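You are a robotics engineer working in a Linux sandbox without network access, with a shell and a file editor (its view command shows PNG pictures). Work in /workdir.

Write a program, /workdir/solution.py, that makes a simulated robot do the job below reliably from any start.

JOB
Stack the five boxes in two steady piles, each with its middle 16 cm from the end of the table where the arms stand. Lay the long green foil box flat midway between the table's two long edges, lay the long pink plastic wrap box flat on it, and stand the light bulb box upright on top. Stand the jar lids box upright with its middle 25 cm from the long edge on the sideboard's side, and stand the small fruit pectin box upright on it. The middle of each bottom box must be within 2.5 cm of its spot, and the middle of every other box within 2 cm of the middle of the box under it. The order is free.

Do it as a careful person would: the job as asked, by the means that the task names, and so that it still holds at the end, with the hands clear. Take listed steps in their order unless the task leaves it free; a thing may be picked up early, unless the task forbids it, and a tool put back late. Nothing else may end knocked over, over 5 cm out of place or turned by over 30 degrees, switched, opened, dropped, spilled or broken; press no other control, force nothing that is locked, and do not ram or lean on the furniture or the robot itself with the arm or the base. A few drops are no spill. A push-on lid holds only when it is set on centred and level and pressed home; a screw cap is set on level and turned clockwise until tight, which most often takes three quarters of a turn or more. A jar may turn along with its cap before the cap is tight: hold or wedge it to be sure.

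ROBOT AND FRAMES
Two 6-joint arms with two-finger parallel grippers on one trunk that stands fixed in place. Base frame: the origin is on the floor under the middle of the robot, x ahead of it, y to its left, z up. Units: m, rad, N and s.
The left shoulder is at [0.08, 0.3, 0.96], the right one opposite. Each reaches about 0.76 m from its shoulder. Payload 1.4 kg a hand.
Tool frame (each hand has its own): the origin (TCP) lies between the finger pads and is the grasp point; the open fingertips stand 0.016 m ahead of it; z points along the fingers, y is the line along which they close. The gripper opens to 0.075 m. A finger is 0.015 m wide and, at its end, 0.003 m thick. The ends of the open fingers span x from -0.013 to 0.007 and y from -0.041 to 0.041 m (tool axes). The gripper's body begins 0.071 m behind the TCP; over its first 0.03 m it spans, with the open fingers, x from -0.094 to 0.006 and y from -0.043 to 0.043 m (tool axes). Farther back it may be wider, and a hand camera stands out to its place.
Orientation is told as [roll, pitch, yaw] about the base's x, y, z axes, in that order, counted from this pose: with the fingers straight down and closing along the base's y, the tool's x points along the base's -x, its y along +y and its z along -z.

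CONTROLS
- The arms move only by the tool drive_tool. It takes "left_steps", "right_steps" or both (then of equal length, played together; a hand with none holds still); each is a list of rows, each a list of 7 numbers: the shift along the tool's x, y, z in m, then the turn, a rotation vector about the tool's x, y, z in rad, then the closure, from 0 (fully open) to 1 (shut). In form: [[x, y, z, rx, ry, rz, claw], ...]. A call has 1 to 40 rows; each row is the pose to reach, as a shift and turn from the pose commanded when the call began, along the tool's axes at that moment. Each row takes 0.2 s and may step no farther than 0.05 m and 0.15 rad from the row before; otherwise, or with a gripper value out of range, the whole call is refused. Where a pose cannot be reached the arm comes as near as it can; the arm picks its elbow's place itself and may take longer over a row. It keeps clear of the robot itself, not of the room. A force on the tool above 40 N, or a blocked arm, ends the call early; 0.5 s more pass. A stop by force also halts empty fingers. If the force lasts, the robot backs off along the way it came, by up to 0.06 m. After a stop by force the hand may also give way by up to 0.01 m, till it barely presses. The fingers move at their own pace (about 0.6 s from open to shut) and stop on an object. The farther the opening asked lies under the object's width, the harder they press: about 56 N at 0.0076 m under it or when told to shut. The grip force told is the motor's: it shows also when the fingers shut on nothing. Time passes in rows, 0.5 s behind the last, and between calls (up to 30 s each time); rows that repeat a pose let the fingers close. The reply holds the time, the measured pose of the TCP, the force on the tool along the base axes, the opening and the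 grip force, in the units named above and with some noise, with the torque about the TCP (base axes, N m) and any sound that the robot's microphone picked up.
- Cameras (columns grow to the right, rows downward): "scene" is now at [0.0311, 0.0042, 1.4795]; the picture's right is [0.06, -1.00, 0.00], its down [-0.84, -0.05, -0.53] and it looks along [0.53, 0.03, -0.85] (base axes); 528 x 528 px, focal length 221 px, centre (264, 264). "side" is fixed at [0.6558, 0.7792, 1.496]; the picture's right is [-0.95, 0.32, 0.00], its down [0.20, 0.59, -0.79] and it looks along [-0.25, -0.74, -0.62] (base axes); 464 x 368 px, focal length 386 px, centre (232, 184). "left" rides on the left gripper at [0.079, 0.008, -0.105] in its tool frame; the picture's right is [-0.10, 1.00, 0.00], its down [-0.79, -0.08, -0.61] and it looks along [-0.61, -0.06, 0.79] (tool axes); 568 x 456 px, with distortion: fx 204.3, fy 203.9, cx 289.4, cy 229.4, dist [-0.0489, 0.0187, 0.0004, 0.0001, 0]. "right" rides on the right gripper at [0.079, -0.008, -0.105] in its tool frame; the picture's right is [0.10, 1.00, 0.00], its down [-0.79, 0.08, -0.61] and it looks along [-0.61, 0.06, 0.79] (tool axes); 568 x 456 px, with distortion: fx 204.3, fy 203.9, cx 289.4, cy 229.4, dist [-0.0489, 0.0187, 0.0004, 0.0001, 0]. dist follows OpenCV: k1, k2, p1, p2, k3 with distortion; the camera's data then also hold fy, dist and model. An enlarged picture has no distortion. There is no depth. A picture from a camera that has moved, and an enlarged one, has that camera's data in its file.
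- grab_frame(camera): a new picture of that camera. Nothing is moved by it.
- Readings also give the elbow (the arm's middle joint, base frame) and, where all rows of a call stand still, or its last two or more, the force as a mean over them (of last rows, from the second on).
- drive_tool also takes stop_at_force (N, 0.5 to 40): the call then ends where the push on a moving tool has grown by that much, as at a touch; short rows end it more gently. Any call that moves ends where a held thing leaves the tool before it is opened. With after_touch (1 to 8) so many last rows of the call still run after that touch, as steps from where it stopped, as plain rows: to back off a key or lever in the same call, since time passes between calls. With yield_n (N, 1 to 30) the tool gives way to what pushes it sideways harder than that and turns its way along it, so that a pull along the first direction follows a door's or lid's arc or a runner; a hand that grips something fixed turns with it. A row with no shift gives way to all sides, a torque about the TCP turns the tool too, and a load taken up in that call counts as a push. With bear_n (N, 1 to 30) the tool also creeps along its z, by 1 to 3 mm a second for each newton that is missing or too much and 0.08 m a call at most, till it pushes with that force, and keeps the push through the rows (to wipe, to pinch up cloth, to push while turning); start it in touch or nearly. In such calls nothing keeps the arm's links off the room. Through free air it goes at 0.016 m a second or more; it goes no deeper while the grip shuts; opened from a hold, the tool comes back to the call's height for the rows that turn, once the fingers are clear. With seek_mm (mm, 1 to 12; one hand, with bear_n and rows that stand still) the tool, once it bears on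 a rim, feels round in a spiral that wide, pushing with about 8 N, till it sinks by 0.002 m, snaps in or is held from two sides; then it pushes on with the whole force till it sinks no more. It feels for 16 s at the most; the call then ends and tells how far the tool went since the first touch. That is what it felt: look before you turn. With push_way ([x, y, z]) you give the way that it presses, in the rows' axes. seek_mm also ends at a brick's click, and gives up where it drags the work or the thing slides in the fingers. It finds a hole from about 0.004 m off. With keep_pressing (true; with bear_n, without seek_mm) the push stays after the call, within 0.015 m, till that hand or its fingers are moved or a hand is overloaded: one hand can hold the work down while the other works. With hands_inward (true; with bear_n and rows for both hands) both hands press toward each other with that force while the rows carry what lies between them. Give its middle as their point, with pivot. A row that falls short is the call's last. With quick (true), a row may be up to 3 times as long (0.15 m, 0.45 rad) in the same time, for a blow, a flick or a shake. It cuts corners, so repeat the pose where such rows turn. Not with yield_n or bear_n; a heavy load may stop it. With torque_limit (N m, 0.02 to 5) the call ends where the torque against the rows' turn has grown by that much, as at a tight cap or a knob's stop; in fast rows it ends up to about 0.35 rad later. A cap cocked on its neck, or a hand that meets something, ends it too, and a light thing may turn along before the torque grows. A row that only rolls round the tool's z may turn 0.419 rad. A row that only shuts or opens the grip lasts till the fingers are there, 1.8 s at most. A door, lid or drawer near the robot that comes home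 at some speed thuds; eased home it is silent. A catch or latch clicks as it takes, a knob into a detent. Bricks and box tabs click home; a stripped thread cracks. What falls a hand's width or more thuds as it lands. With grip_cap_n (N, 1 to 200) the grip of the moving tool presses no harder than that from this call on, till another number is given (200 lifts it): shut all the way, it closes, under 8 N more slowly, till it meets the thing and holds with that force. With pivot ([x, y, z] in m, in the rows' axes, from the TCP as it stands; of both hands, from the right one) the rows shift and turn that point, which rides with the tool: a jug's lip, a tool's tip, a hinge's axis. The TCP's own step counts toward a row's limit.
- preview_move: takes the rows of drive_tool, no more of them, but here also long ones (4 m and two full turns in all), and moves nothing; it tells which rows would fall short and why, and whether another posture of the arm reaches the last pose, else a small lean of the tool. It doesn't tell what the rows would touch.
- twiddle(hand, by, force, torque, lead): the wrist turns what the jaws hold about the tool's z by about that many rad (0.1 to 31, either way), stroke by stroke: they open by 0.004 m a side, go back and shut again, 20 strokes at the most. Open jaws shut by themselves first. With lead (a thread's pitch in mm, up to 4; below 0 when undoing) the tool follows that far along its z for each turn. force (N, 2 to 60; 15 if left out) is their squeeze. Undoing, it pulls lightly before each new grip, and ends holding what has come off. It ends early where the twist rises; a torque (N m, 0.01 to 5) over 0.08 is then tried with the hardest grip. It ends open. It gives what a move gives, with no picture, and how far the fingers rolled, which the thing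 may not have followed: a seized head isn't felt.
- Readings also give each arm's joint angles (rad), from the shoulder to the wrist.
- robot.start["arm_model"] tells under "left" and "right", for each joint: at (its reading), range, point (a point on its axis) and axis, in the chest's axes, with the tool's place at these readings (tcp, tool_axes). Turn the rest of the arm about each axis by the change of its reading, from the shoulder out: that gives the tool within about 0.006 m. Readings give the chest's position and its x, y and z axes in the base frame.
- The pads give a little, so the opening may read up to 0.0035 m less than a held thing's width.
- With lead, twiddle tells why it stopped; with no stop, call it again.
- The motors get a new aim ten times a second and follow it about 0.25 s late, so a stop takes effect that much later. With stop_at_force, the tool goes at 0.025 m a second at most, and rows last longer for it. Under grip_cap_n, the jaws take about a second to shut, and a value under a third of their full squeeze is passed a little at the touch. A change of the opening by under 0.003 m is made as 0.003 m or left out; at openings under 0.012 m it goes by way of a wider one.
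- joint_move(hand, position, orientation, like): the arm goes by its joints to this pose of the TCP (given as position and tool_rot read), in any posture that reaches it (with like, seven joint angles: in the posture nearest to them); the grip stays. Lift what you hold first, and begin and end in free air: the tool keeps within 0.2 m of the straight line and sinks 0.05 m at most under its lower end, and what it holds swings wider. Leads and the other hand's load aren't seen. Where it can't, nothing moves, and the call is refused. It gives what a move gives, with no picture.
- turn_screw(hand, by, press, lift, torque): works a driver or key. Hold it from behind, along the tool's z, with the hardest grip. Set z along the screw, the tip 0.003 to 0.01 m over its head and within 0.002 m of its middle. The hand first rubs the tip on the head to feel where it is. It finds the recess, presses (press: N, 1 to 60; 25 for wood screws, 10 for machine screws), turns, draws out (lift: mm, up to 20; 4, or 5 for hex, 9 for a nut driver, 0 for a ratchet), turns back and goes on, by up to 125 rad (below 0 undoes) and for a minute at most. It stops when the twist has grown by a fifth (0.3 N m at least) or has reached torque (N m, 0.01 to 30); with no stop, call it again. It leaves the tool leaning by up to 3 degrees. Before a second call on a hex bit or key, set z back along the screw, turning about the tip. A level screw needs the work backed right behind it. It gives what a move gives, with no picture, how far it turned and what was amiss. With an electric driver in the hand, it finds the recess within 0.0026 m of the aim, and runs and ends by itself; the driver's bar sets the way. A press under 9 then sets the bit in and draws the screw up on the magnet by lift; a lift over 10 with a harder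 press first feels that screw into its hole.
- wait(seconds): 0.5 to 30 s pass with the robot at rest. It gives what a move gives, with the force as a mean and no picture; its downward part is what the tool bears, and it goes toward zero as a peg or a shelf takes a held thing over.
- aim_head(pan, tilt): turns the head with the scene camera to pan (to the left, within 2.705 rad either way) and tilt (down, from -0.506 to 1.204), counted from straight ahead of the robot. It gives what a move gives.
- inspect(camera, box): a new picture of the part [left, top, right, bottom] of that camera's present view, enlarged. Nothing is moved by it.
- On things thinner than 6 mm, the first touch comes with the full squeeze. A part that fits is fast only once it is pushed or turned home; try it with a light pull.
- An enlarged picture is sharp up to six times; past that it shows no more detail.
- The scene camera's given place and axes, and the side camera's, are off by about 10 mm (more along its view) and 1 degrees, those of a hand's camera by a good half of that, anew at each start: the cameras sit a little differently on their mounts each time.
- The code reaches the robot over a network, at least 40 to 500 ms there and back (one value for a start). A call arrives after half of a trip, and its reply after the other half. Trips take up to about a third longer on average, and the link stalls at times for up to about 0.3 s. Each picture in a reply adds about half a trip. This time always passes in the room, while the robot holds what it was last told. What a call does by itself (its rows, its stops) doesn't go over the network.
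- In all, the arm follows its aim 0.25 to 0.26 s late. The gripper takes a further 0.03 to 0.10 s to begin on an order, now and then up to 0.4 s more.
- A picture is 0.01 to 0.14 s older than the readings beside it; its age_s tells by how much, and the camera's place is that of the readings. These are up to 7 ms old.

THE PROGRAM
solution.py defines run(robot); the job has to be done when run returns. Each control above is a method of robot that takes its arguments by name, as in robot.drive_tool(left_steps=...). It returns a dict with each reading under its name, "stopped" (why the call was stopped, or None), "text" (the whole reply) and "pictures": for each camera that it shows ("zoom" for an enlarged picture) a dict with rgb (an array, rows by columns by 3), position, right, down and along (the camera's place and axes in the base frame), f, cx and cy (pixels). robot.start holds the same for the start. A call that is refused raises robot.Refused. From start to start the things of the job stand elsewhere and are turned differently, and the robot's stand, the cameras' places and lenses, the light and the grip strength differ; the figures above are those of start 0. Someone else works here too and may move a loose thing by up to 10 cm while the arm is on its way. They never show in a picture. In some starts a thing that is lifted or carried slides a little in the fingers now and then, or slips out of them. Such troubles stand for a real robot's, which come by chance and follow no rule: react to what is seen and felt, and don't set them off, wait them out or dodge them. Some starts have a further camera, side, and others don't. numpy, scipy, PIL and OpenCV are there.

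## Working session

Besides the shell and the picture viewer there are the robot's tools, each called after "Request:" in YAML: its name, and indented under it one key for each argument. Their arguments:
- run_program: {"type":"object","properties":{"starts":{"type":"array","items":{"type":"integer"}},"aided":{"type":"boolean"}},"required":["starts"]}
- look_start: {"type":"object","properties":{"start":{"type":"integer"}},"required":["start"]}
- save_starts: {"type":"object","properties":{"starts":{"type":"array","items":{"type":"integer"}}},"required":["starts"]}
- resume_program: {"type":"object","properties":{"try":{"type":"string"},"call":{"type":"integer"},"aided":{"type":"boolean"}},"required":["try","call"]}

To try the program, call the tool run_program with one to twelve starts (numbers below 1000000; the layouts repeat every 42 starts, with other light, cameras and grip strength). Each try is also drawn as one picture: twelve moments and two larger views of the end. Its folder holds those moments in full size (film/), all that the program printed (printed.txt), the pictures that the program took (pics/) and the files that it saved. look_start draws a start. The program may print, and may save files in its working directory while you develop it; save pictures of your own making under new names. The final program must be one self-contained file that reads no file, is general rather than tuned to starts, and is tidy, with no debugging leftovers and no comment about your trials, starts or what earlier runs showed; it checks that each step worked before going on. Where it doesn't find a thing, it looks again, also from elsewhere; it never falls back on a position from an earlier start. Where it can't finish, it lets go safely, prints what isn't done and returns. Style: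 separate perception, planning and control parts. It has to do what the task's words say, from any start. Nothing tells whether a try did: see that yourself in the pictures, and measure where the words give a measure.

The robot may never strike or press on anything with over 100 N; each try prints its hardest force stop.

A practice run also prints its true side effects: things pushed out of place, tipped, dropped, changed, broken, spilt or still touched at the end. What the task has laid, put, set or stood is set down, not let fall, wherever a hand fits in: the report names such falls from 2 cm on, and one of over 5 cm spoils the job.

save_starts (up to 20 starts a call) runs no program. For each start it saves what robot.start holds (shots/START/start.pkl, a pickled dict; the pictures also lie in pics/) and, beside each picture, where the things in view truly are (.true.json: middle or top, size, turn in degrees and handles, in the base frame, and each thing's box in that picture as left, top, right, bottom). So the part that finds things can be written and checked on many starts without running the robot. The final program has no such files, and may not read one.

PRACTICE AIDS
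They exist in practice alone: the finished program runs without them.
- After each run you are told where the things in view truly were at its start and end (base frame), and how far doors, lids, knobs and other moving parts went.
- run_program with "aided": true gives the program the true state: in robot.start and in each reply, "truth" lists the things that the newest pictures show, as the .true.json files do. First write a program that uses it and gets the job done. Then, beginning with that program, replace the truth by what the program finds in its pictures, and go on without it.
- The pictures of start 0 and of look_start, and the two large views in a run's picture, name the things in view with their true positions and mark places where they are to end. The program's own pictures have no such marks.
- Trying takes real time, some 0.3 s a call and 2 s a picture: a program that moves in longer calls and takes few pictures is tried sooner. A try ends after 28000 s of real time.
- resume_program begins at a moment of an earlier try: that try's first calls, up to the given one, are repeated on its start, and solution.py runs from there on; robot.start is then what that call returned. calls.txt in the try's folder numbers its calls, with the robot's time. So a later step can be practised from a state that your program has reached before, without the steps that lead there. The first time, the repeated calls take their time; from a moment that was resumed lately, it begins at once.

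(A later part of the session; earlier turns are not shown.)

```bash
cd /workdir; ls; ls src dev runs; wc -l src/*; cat dev/build.sh; cat src/a_geometry.py
```

```text
dev
kin0.py
pics
runs
shots
solution.py
src
start0
tab.py
v
dev:
build.sh
data.py
e1.py
e2.py
e3.py
e4.py
ed.py
f1.py
fr.py
fr2.py
fr3.py
fr4.py
g1.py
g2.py
g3.py
grips.py
h1.py
h2.py
h3.py
h4.py
kin.py
mini.py
mock.py
mont.py
o1
o2
p1.py
reach.py
rec.py
replay.py
slides.py
sol.py
t1.py
t2.py
t3.py
t3b.py
t4.py
t5.py
t6.py
trk.py
vers

runs:
004_start0
005_start0
006_start2
007_start1
007_start12
007_start13
007_start18
007_start3
007_start5
007_start7
007_start9
008_start13
008_start20
008_start21
008_start23
008_start26
008_start29
008_start3
008_start33
008_start34
008_start38
009_start0
009_start1
009_start2
009_start3
010_start2
011_start0
011_start1
011_start4
011_start5
011_start6
011_start7
011_start8
011_start9

src:
a_geometry.py
b_outline.py
c_belief.py
d_eyes.py
e_plan.py
f_control.py
  274 src/a_geometry.py
  295 src/b_outline.py
  187 src/c_belief.py
  268 src/d_eyes.py
  435 src/e_plan.py
  384 src/f_control.py
 1843 total
#!/bin/bash
# build.sh [run|final]: joins the parts into dev/sol.py and solution.py
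cd /workdir; cat src/[a-z]_*.py > dev/sol.py
v=$(md5sum dev/sol.py | cut -c1-8); mkdir -p dev/vers; cp dev/sol.py dev/vers/s_$v.py
if [ "$1" = final ]; then cp dev/sol.py solution.py; elif [ "$1" = run ]; then (cat dev/sol.py dev/rec.py; echo "_VERSION='s_$v'") > solution.py; fi
echo s_$v
"""Stack five boxes in two piles at the near end of a dining table.

Geometry    poses, the arms' kinematics and the shape of the robot
Perception  box, table and finger outlines in pictures, fused in one Kalman filter
Planning    which box goes where next, by which grasp and along which way
Control     arm motion, the checked steps of a transfer, and the job's loop
"""
from dataclasses import dataclass

import cv2
import numpy as np
from scipy.linalg import block_diag
from scipy.spatial.transform import Rotation

# Length, thickness and height of each thing as it is to stand, in m.
SIZES = {
    'foil': (0.31, 0.05, 0.05),
    'wrap': (0.31, 0.05, 0.05),
    'bulbs': (0.12, 0.062, 0.115),
    'lids': (0.09, 0.035, 0.09),
    'pectin': (0.08, 0.028, 0.10),
    'table': (1.70, 0.96, 0.025),
}
HALF = {name: np.array(size) / 2 for name, size in SIZES.items()}
MASS = {'foil': 0.24, 'wrap': 0.23, 'bulbs': 0.11, 'lids': 0.11, 'pectin': 0.08}
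TABLE_HEIGHT = 0.76

# The job: the boxes in the order of work, each with what it is to rest on.
SUPPORT = {'foil': 'table', 'wrap': 'foil', 'lids': 'table', 'pectin': 'lids', 'bulbs': 'wrap'}
BOXES = tuple(SUPPORT)
FROM_END = 0.16
FROM_RIGHT_EDGE = {'foil': HALF['table'][1], 'lids': 0.25}

SIDES = ('left', 'right')
FULL_OPENING = 0.075


# ======================================================================================
# Geometry. Poses are 4 x 4 matrices, twists are (shift, turn); both may come in stacks.
# ======================================================================================

UP = np.array([0.0, 0.0, 1.0])
TOOL_DOWN = np.diag([-1.0, 1.0, -1.0])


def norm(v):
    return np.linalg.norm(v, axis=-1)


def unit(v):
    return v / np.maximum(norm(v), 1e-12)[..., None]


def wrap_angle(angle):
    return (angle + np.pi) % (2 * np.pi) - np.pi


def grid(*axes):
    """All combinations of the given values, one array for each argument."""
    return [a.ravel() for a in np.meshgrid(*axes, indexing='ij')]


def rot(v):
    v = np.array(v, float)
    return Rotation.from_rotvec(v.reshape(-1, 3)).as_matrix().reshape(v.shape[:-1] + (3, 3))


def turn(axis, angle):
    """Rotation about coordinate axis 0, 1 or 2."""
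    return rot(np.asarray(angle)[..., None] * np.eye(3)[axis])


def rotvec(R):
    return Rotation.from_matrix(R.reshape(-1, 3, 3)).as_rotvec().reshape(R.shape[:-2] + (3,))


def orthonormal(R):
    u, _, vt = np.linalg.svd(R)
    return u @ vt


def pose(R=np.eye(3), p=(0.0, 0.0, 0.0)):
    T = np.zeros(np.broadcast_shapes(np.shape(R)[:-2], np.shape(p)[:-1]) + (4, 4))
    T[..., :3, :3], T[..., :3, 3], T[..., 3, 3] = R, p, 1.0
    return T


def place(T):
    return T[..., :3, 3]


def axes(T):
    return T[..., :3, :3]


def times(R, v):
    return (R @ v[..., None])[..., 0]


def inv(T):
    R = np.swapaxes(axes(T), -1, -2)
    return pose(R, -times(R, place(T)))


def apply(T, points):
    return points @ np.swapaxes(axes(T), -1, -2) + place(T)[..., None, :]


def shifted(T, shift):
    return pose(axes(T), place(T) + shift)


def pivoted(point, twist):
    """The motion that turns about a point and then shifts."""
    R = rot(twist[..., 3:])
    return pose(R, point + twist[..., :3] - times(R, point))


def screw(twist):
    v, w = twist[..., :3], twist[..., 3:]
    wv = np.cross(w, v)
    return pose(rot(w), v + wv / 2 + np.cross(w, wv) / 6)


def unscrew(T):
    p, w = place(T), rotvec(axes(T))
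    wp = np.cross(w, p)
    return np.concatenate([p - wp / 2 + np.cross(w, wp) / 12, w], axis=-1)


def tool_pose(position, rpy):
    return pose(Rotation.from_euler('xyz', rpy).as_matrix() @ TOOL_DOWN, position)


def tool_rpy(T):
    return Rotation.from_matrix(axes(T) @ TOOL_DOWN).as_euler('xyz')


def box_distance(points, T, half):
    """Signed distance of points from a box."""
    d = np.abs((points - place(T)) @ axes(T)) - half
    return norm(np.maximum(d, 0)) + np.minimum(d.max(axis=-1), 0)


def resting_frame(name, T):
    """A box's axes, renamed so that z points up and y across it, and its half sizes in them."""
    R = axes(T)
    up = np.abs(R[2]).argmax()
    across = min((a for a in range(3) if a != up), key=lambda a: HALF[name][a])
    y, z = np.eye(3)[across], np.eye(3)[up] * np.sign(R[2, up])
    renaming = np.stack([np.cross(y, z), y, z], axis=1)
    return pose(renaming), np.abs(HALF[name] @ renaming)


def levelled(name, T, floor):
    """The pose in which a box comes to rest on a level surface."""
    frame, half = resting_frame(name, T)
    x = (T @ frame)[:3, 0]
    return pose(turn(2, np.arctan2(x[1], x[0])), [*place(T)[:2], floor + half[2]]) @ inv(frame)


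def top_of(name, T):
    return place(T)[2] + resting_frame(name, T)[1][2]


def bottom_of(name, T):
    return place(T)[2] - resting_frame(name, T)[1][2]


def lowest_point(name, T):
    return T[..., 2, 3] - np.abs(T[..., 2, :3]) @ HALF[name]


class Kinematics:
    """One arm: a swivel, three parallel hinges and a wrist with two axes."""

    LINK_MASSES = (1.3, 1.0, 0.8, 0.7)

    def __init__(self, model, chest):
        self.joints = [i for i, axis in enumerate(model['axis']) if norm(np.array(axis)) > 0.5]
        self.at, self.range, points, directions = (
            np.array(model[key], float)[self.joints] for key in ('at', 'range', 'point', 'axis'))
        self.points = P = apply(chest, points)
        self.directions = A = unit(directions @ axes(chest).T)
        self.tool = chest @ pose(orthonormal(np.array(model['tool_axes']).T), model['tcp'])
        wrist = P[4] + A[4] * ((P[5] - P[4]) @ A[4])
        self.wrist = apply(inv(self.tool), wrist[None])[0]
        self.base = np.array([P[0, 0], P[0, 1], P[1, 2]])
        self.offset = (P[1] - self.base) @ np.cross(A[1], UP)
        self.upper, self.fore, self.neck = norm(np.array([P[2] - P[1], P[3] - P[2], wrist - P[3]]))
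        self.sign = np.sign([A[0] @ UP, 1, 1, 1, A[4] @ np.cross(A[1], wrist - P[3]),
                             A[5] @ self.tool[:3, 2]])
        self.zero = self.at - self.sign * self._angles(self.tool)[0]

    def _angles(self, T):
        z = T[..., :3, 2]
        wrist = place(T) + axes(T) @ self.wrist - self.base
        out = unit(wrist * [1, 1, 0])
        side = np.cross(UP, out)
        across = np.sum(z * side, axis=-1)
        neck = unit(z - across[..., None] * side)
        hinge = np.cross(side, neck)
        reach = wrist - self.neck * neck - self.offset * out
        d, a, b = norm(reach), self.upper, self.fore
        shoulder = (-np.arctan2(reach[..., 2], np.sum(reach * out, axis=-1))
                    - np.arccos(np.clip((a * a + d * d - b * b) / (2 * a * d), -1, 1)))
        elbow = np.arccos(np.clip((d * d - a * a - b * b) / (2 * a * b), -1, 1))
        pitch = np.arctan2(-neck[..., 2], np.sum(neck * out, axis=-1))
        roll = np.arctan2(-np.sum(hinge * T[..., :3, 1], axis=-1), np.sum(hinge * T[..., :3, 0], axis=-1))
        angles = [np.arctan2(out[..., 1], out[..., 0]), shoulder, elbow,
                  wrap_angle(pitch - shoulder - elbow), -np.arcsin(np.clip(across, -1, 1)), roll]
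        return np.stack(angles, axis=-1), a + b - d

    def inverse(self, T):
        """Joint angles for tool poses, and the length of arm to spare."""
        angles, spare = self._angles(T)
        return self.zero + self.sign * angles, spare

    def spare(self, q):
        a, b = self.upper, self.fore
        elbow = (q[..., 2] - self.zero[2]) * self.sign[2]
        return np.sign(elbow) * (a + b - np.sqrt(a * a + b * b + 2 * a * b * np.cos(elbow)))

    def room(self, q):
        """How far the joints are from their stops."""
        return np.minimum(q - self.range[:, 0], self.range[:, 1] - q).min(axis=-1)

    def chain(self, q):
        """A point on each joint's axis, the axes, and the tool's pose."""
        T, points, directions = np.eye(4), [], []
        for j, (p, a) in enumerate(zip(self.points, self.directions)):
            R = rot(a * (q[..., j, None] - self.at[j]))
            T = T @ pose(R, p - R @ p)
            points.append(axes(T) @ p + place(T))
            directions.append(axes(T) @ a)
        return np.stack(points, axis=-2), np.stack(directions, axis=-2), T @ self.tool

    def forward(self, q):
        return self.chain(q)[2]

    def torques(self, q, load=0.0, load_centre=np.zeros(3)):
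        """What the weight of the arm, and of a load that rides with the tool, does to each joint."""
        P, A, T = self.chain(q)
        wrist = place(T) + axes(T) @ self.wrist
        centres = [(P[..., 1, :] + P[..., 2, :]) / 2, (P[..., 2, :] + P[..., 3, :]) / 2,
                   0.3 * P[..., 3, :] + 0.7 * wrist, 0.6 * wrist + 0.4 * place(T), place(T) + axes(T) @ load_centre]
        total = 0.0
        for centre, mass, last in zip(centres, self.LINK_MASSES + (load,), (1, 2, 3, 4, 5)):
            moment = np.sum(np.cross(centre[..., None, :] - P, -9.81 * mass * UP) * A, axis=-1)
            total = total + moment * (np.arange(6) <= last)
        return total


# Cuts through a finger: z, thickness, and x of the edge away from the camera.
FINGER_CUTS = ((0.015, 0.003, -0.008), (0.005, 0.004, -0.014), (-0.005, 0.005, -0.021),
               (-0.015, 0.007, -0.029), (-0.026, 0.011, -0.041), (-0.037, 0.016, -0.053),
               (-0.049, 0.021, -0.072), (-0.061, 0.026, -0.093))


def gripper_parts(opening):
    """Both fingers, the body and the camera, each as balls (x, y, z, radius) in the tool frame."""
    fingers = [[(x, side * (opening + t) / 2, z, t / 2) for z, t, back in FINGER_CUTS
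                for x in np.linspace(0.006 - t / 2, back + t / 2, 3)] for side in (1, -1)]
    body = [(x, y, -0.083, 0.013) for x in (-0.006, -0.031, -0.057, -0.082) for y in (-0.03, 0, 0.03)]
    body += [(-0.044, 0, -0.11, 0.034), (-0.044, 0, -0.166, 0.055)]
    camera = [(x, 0, -0.118, 0.01) for x in (0, 0.02, 0.04, 0.06)] + [(0.087, 0, -0.115, 0.022)]
    return [np.array(part) for part in (*fingers, body, camera)]


def link_balls(points):
    """Balls along the upper arm and the forearm, from the points on the joints' axes."""
    share = np.linspace(0, 1, 6)[:, None]
    links = [points[..., j, None, :] * (1 - share) + points[..., j + 1, None, :] * share for j in (1, 2)]
    return links, np.full(len(share), 0.05)
```

```bash
cd /workdir; cat src/f_control.py
```

```text
# ======================================================================================
# Control
# ======================================================================================

FAST, STEADY, SLOW = 0.026, 0.016, 0.007      # way per row, in m
GRIP_FORCE = {'foil': 35, 'wrap': 35, 'lids': 22, 'pectin': 18, 'bulbs': 12}
TOUCH_FORCE = 18
MOST_MOVES = 20
MOST_SETBACKS = 5


class Trouble(Exception):
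    """A step did not work; the job looks again and plans anew."""


def distance(A, B):
    return way_lengths(np.array([A, B]))[-1]


def resampled(q, lengths, at):
    return np.stack([np.interp(at, lengths, joint) for joint in q.T], axis=1)


class Arm:
    """Drives one arm, aiming each joint ahead by as much as its friction and the load hold it back."""

    FRICTION = np.array([0.0035, 0.009, 0.008, 0.005, 0.005, 0.004])     # rad
    GIVE = np.array([0.0125, 0.0125, 0.0125, 0.1, 0.1, 0.1])             # rad per N m

    def __init__(self, robot, belief, side):
        self.robot, self.belief, self.side, self.model = robot, belief, side, belief.arms[side]
        sign = 1 if side == 'left' else -1
        self.parked = tool_pose((0.2, sign * 0.52, 1.04), (0, -0.1, sign * 1.0))
        self.aim, self.closure, self.trim = self.reading(), 0.0, np.zeros(6)

    def reading(self):
        return self.model.forward(self.belief.joints[self.side])

    def _drive(self, aims, **options):
        steps = inv(self.aim) @ aims
        rows = np.column_stack([place(steps), rotvec(axes(steps)), np.full(len(aims), self.closure)])
        try:
            reply = self.robot.drive_tool(**{self.side + '_steps': rows.tolist()}, **options)
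        except self.robot.Refused as refusal:
            raise Trouble(f'a move was refused: {refusal}') from refusal
        self.belief.read(reply)
        self.aim = self.reading() if reply['stopped'] else aims[-1]
        return not reply['stopped']

    def _balanced(self, q):
        """The aims at which the joints would rest at these readings if they had no friction."""
        return q + self.trim - self.GIVE * (self.belief.torques(self.side, q) - self.model.torques(q))

    def follow(self, way, pace, free=True, **options):
        """Pass through joint readings, gently at both ends. Returns whether nothing stopped the arm."""
        q = resampled(way, np.arange(len(way)), np.linspace(0, len(way) - 1, 8 * len(way)))
        q, now = self._balanced(q), self.model.inverse(self.aim)[0]
        leads = [now - q[0]]
        for step in np.diff(q, axis=0):
            leads.append(np.clip(leads[-1] + 4 * step, -self.FRICTION, self.FRICTION))
        q = q + leads
        lengths = way_lengths(self.model.forward(q)) + 1e-9 * np.arange(len(q))
        ends = np.linspace(0, lengths[-1], int(lengths[-1] / min(37 * pace, 0.6)) + 2)
        for start, end in zip(ends, ends[1:]):
            count = int((end - start) / pace) + 3
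            speeds = np.minimum(np.minimum(np.arange(count) + 1, count - np.arange(count)), 3)
            at = start + (end - start) * np.cumsum(speeds) / speeds.sum()
            if not self._drive(self.model.forward(resampled(q, lengths, at)), **options):
                return False
        if free:
            self.trim = np.clip(self.trim + 0.5 * (way[-1] - self.belief.joints[self.side]), -0.025, 0.025)
        return True

    def lower_aim(self, by):
        self._drive(shifted(self.aim, np.outer([0.5, 1], -by * UP)))

    def relax(self):
        """Stop pushing against whatever the hand touches."""
        self._drive(between(self.aim, self.model.forward(self._balanced(self.belief.joints[self.side])), [0.5, 1]))

    def open(self, opening):
        self.closure = 1 - opening / FULL_OPENING
        self._drive(self.aim[None])

    def grip(self, force):
        """Meet a thing softly, then squeeze."""
        self.closure = 1.0
        for cap in (7, force):
            self._drive(np.array([self.aim] * 3), grip_cap_n=cap)

    def come_to_rest(self):
        """Take up the parked pose from nearby; this also sets the arm's aim to a known value."""
        try:
            self.belief.read(self.robot.joint_move(
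                hand=self.side, position=place(self.parked).tolist(), orientation=tool_rpy(self.parked).tolist()))
            self.aim, self.trim = self.parked, np.zeros(6)
        except self.robot.Refused:
            pass

    def clear_the_view(self):
        """Before anything is known: straight up over all boxes, then aside."""
        start = self.reading()
        raised = between(start, shifted(start, max(0.99 - start[2, 3], 0.01) * UP), np.linspace(0, 1, 10))
        parked = self.model.inverse(self.parked)[0]
        if not (self.follow(self.model.inverse(raised)[0], STEADY)
                and self.follow(np.linspace(self.belief.joints[self.side], parked, 20), FAST)):
            raise Trouble(f'the {self.side} arm cannot leave its place')
        self.come_to_rest()


class Hand:
    """The checked steps by which one hand moves a box."""

    def __init__(self, arm, eyes, planner):
        self.arm, self.eyes, self.planner = arm, eyes, planner
        self.side, self.belief = arm.side, arm.belief
        self.way_out = 0.0      # how far the fingers have to back off to be clear of a box

    # ---- moving

    def pose(self):
        return self.belief.hand(self.side)

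    def _follow(self, way, pace, **options):
        if way is None:
            raise Trouble(f'the {self.side} hand has no way to where it should go')
        unstopped, held = self.arm.follow(way, pace, **options), self.belief.held_by(self.side)
        if held and self.belief.opening[self.side] < HALF[held].min():
            self.belief.forget(held)
            self.way_out = 0.0
            raise Trouble(f'the {held} box slipped out of the fingers')
        return unstopped

    def travel(self, goal, margin):
        if not self._follow(self.planner.route(self.side, goal, margin), FAST):
            raise Trouble(f'the {self.side} arm met something on its way')

    def reach(self, goal, tolerance=0.002):
        """Go straight to a pose in free air, and correct what the joints leave."""
        for _ in range(3):
            if distance(self.pose(), goal) > tolerance and not self._follow(self.planner.line(self.side, goal), SLOW):
                raise Trouble(f'the {self.side} hand met something')

    def feel_towards(self, goal):
        """Go straight to a pose, stopping at a touch."""
        return self._follow(self.planner.line(self.side, goal), SLOW, free=False, stop_at_force=TOUCH_FORCE)

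    def withdraw(self):
        """Back the open fingers off whatever they are round, and park."""
        if self.way_out:
            self._follow(self.planner.line(self.side, self.planner.way_back(self.side, self.way_out)), SLOW)
            self.way_out = 0.0
        self.travel(self.belief.hand(self.side, q=self.arm.model.inverse(self.arm.parked)[0]), 0.05)
        self.arm.come_to_rest()

    # ---- looking

    def look_from_above(self, earlier):
        """Take a picture from a new high place."""
        for goal in self.planner.viewpoints(self.side, earlier):
            way = self.planner.route(self.side, goal, 0.06)
            if way is not None:
                earlier.append(way[-1])
                self._follow(way, FAST)
                return self.eyes.snapshot(self.side)
        raise Trouble(f'the {self.side} hand has no place to look from')

    def calibrate(self):
        """Learn where the hand truly is by looking at its fingers, and at the boxes from several sides."""
        earlier, fitted, mounted = [], 0, self.eyes.calibrate_mount(self.side)
        while (fitted < 4 or not mounted) and len(earlier) < 9:
            sightings = self.eyes.observe(self.look_from_above(earlier), tries=3 if fitted < 2 else 1)
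            fitted += sum(s.good for s in sightings.values()) >= 2
            mounted = mounted or self.eyes.calibrate_mount(self.side)
        self.withdraw()

    def confirm(self, name, around=()):
        """Make sure that a box is where it is thought to be, and that those around it have not gone."""
        for view_around in (around, (name, *around)):
            seen, gone = self.eyes.glance(self.side, view_around)
            if name in seen and not gone & set(around):
                return
        raise Trouble(f'the {min(gone & set(around), default=name)} box is not where it was')

    # ---- taking

    def take(self, move):
        name, belief = move.name, self.belief
        planned = belief.thing(name)

        def tool(back):
            if distance(planned, belief.thing(name)) > 0.02:
                raise Trouble(f'the {name} box has been moved')
            return backed(belief.thing(name) @ move.grasp, back)

        self.arm.open(move.opening)
        self.travel(self.planner.hover(self.side, tool(move.back)), 0.035)
        self.confirm(name)
        self.reach(tool(move.back), 0.005)
        self.confirm(name, around=[name])
        if not self.planner.can_enter(move):
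            raise Trouble(f'there is no room for the fingers at the {name} box')
        self.reach(tool(move.back), 0.003)
        self.way_out = move.back
        for allowed in (0.006, 0.008, 0.012):
            self.feel_towards(tool(0))
            self.confirm(name)
            if self.pose()[2, 3] - tool(0)[2, 3] < allowed and distance(self.pose(), tool(0)) < 0.015:
                return self._grip(name, move.opening)
        raise Trouble(f'the fingers did not get round the {name} box')

    def _grip(self, name, opening):
        self.arm.grip(GRIP_FORCE[name])
        if abs(self.belief.opening[self.side] - 2 * resting_frame(name, self.belief.thing(name))[1][1]) > 0.007:
            self.arm.open(opening)
            raise Trouble(f'the fingers did not close on the {name} box')
        self.belief.attach(name, self.side)

    def _grip_depth(self, name):
        T = self.belief.thing(name)
        frame, half = resting_frame(name, T)
        return half[2] - place(inv(T @ frame) @ self.pose())[2]

    # ---- carrying and setting down

    def _holding(self, target, height):
        tool = self.planner.holding(self.side, target, height)
        if tool is None:
            raise Trouble(f'the {self.side} hand cannot hold its box over that place')
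        return tool

    def _carry(self, way):
        if not self._follow(way, STEADY):
            raise Trouble(f'the {self.side} arm met something on its way')

    def put(self, target):
        """Lift the gripped box, carry it to a pose that goes with what it is to rest on, and set it down."""
        belief, planner, name = self.belief, self.planner, self.belief.held_by(self.side)
        support = planner.layout().support_under(name, target)
        planned, first_depth = belief.thing(support), self._grip_depth(name)
        around = [name] if support == 'table' else [name, support]

        def goal():
            under = belief.thing(support)
            T = levelled(name, under @ inv(planned) @ target, top_of(support, under))
            if distance(T, target) > 0.02 or not planner.layout().is_free(name, T):
                raise Trouble(f'the place for the {name} box has changed')
            return T

        self.reach(planner.lifted(self.side, self.pose()), 0.008)
        self.confirm(name, [name])
        for _ in range(5):
            if self._grip_depth(name) < 0.6 * first_depth:
                raise Trouble(f'the {name} box has slid too far in the fingers')
            way = planner.route(self.side, self._holding(goal(), carrying_height(name, target)), CROSSING - 0.005)
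            part = way if way is None else planner.until_crossing(self.side, way)
            self._carry(part)
            self.confirm(name, around)
            if len(part) == len(way):
                break
        self.reach(self._holding(goal(), 0.012), 0.004)
        self.confirm(name)
        self.reach(self._holding(goal(), 0.012), 0.003)
        felt = self._touch_down(self._holding(goal(), 0.0))
        self.confirm(name, around)
        miss = place(belief.thing(name)) - place(goal())
        if abs(miss[2]) > (0.012 if felt else 0.004) or norm(miss[:2]) > 0.015:
            raise Trouble(f'the {name} box does not rest in its place')
        self._let_go()

    def _touch_down(self, tool, beyond=0.012):
        """Lower the held box until the hand stays well above its aim, which shows that the box rests."""
        self.feel_towards(shifted(tool, -0.004 * UP))
        for aim in np.arange(tool[2, 3] - 0.004, tool[2, 3] - beyond - 0.02, -0.005):
            if self.pose()[2, 3] - aim > 0.011:
                return True
            if self.pose()[2, 3] < tool[2, 3] - beyond:
                break
            self.arm.lower_aim(0.005)
        return False

    def _let_go(self):
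        name = self.belief.held_by(self.side)
        self.belief.detach(name, self.planner.layout().floor_under(name, self.belief.thing(name)))
        opening, self.way_out = self.planner.release(self.side, name)
        self.arm.relax()
        self.arm.open(opening)
        self.eyes.glance(self.side)

    def put_anywhere(self, origin):
        """Be rid of a held box safely: right below, where it came from, or on a free spot."""
        name = self.belief.held_by(self.side)
        for target in self.planner.refuges(name, origin):
            try:
                if norm(place(target)[:2] - place(self.belief.thing(name))[:2]) > 0.01:
                    self._carry(self.planner.route(self.side, self._holding(target, LIFT), CROSSING - 0.005))
                self.eyes.glance(self.side, [name])
                self.reach(self._holding(target, 0.006), 0.005)
                self._touch_down(self._holding(target, 0.0), beyond=0.03)
                return self._let_go()
            except Trouble:
                if not self.belief.held_by(self.side):
                    return
        T = self.belief.thing(name)
        self._touch_down(shifted(self.pose(), (self.planner.layout().floor_under(name, T) - lowest_point(name, T)) * UP), 0.06)
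        self._let_go()


class Job:
    def __init__(self, robot):
        self.belief = Belief(robot.start)
        self.eyes, self.planner = Eyes(robot, self.belief), Planner(self.belief)
        self.hands = {side: Hand(Arm(robot, self.belief, side), self.eyes, self.planner) for side in SIDES}
        self.setbacks = dict.fromkeys(BOXES, 0)

    def prepare(self):
        for hand in self.hands.values():
            hand.arm.clear_the_view()
        if not self.eyes.locate_table():
            raise Trouble('the table was not found')
        self.eyes.survey()
        for hand in self.hands.values():
            hand.calibrate()

    def look_round(self, closely=()):
        """Survey the table, and seek what the head does not see with the hands' cameras."""
        self.eyes.survey(closely)
        for hand in self.hands.values():
            earlier = []
            while self.belief.missing() and len(earlier) < 3:
                self.eyes.search_view(hand.look_from_above(earlier))
            if earlier:
                hand.withdraw()

    def next_move(self):
        layout = self.planner.layout()
        for name in layout.unplaced():
            if (name in layout.boxes and (SUPPORT[name] == 'table' or layout.is_placed(SUPPORT[name]))
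                    and self.setbacks[name] < MOST_SETBACKS):
                self.planner.variety = max(self.setbacks[name] - 1, 0)
                move = self.planner.next_move(name)
                if move:
                    return name, move
        return None, None

    def carry_out(self, move):
        """Returns whether the move went as planned."""
        hand, origin = self.hands[move.side], self.belief.thing(move.name)
        try:
            hand.take(move)
            hand.put(move.target)
            return True
        except Trouble as trouble:
            print(f'Planning anew: {trouble}.')
            if self.belief.held_by(move.side):
                hand.put_anywhere(origin)
            return False
        finally:
            hand.withdraw()

    def work(self):
        self.prepare()
        self.look_round()
        for _ in range(MOST_MOVES):
            name, move = self.next_move()
            if move is None:
                return
            self.setbacks[name] += not self.carry_out(move)
            self.look_round(closely=[move.name])

    def unfinished(self):
        return self.planner.layout().unplaced() if 'table' in self.belief.anchor else BOXES


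def run(robot):
    job = Job(robot)
    try:
        job.work()
    except Trouble as trouble:
        print(f'Giving up: {trouble}.')
    undone = job.unfinished()
    print(f'Not in place: {", ".join(undone)}.' if undone else 'Both piles stand.')
```

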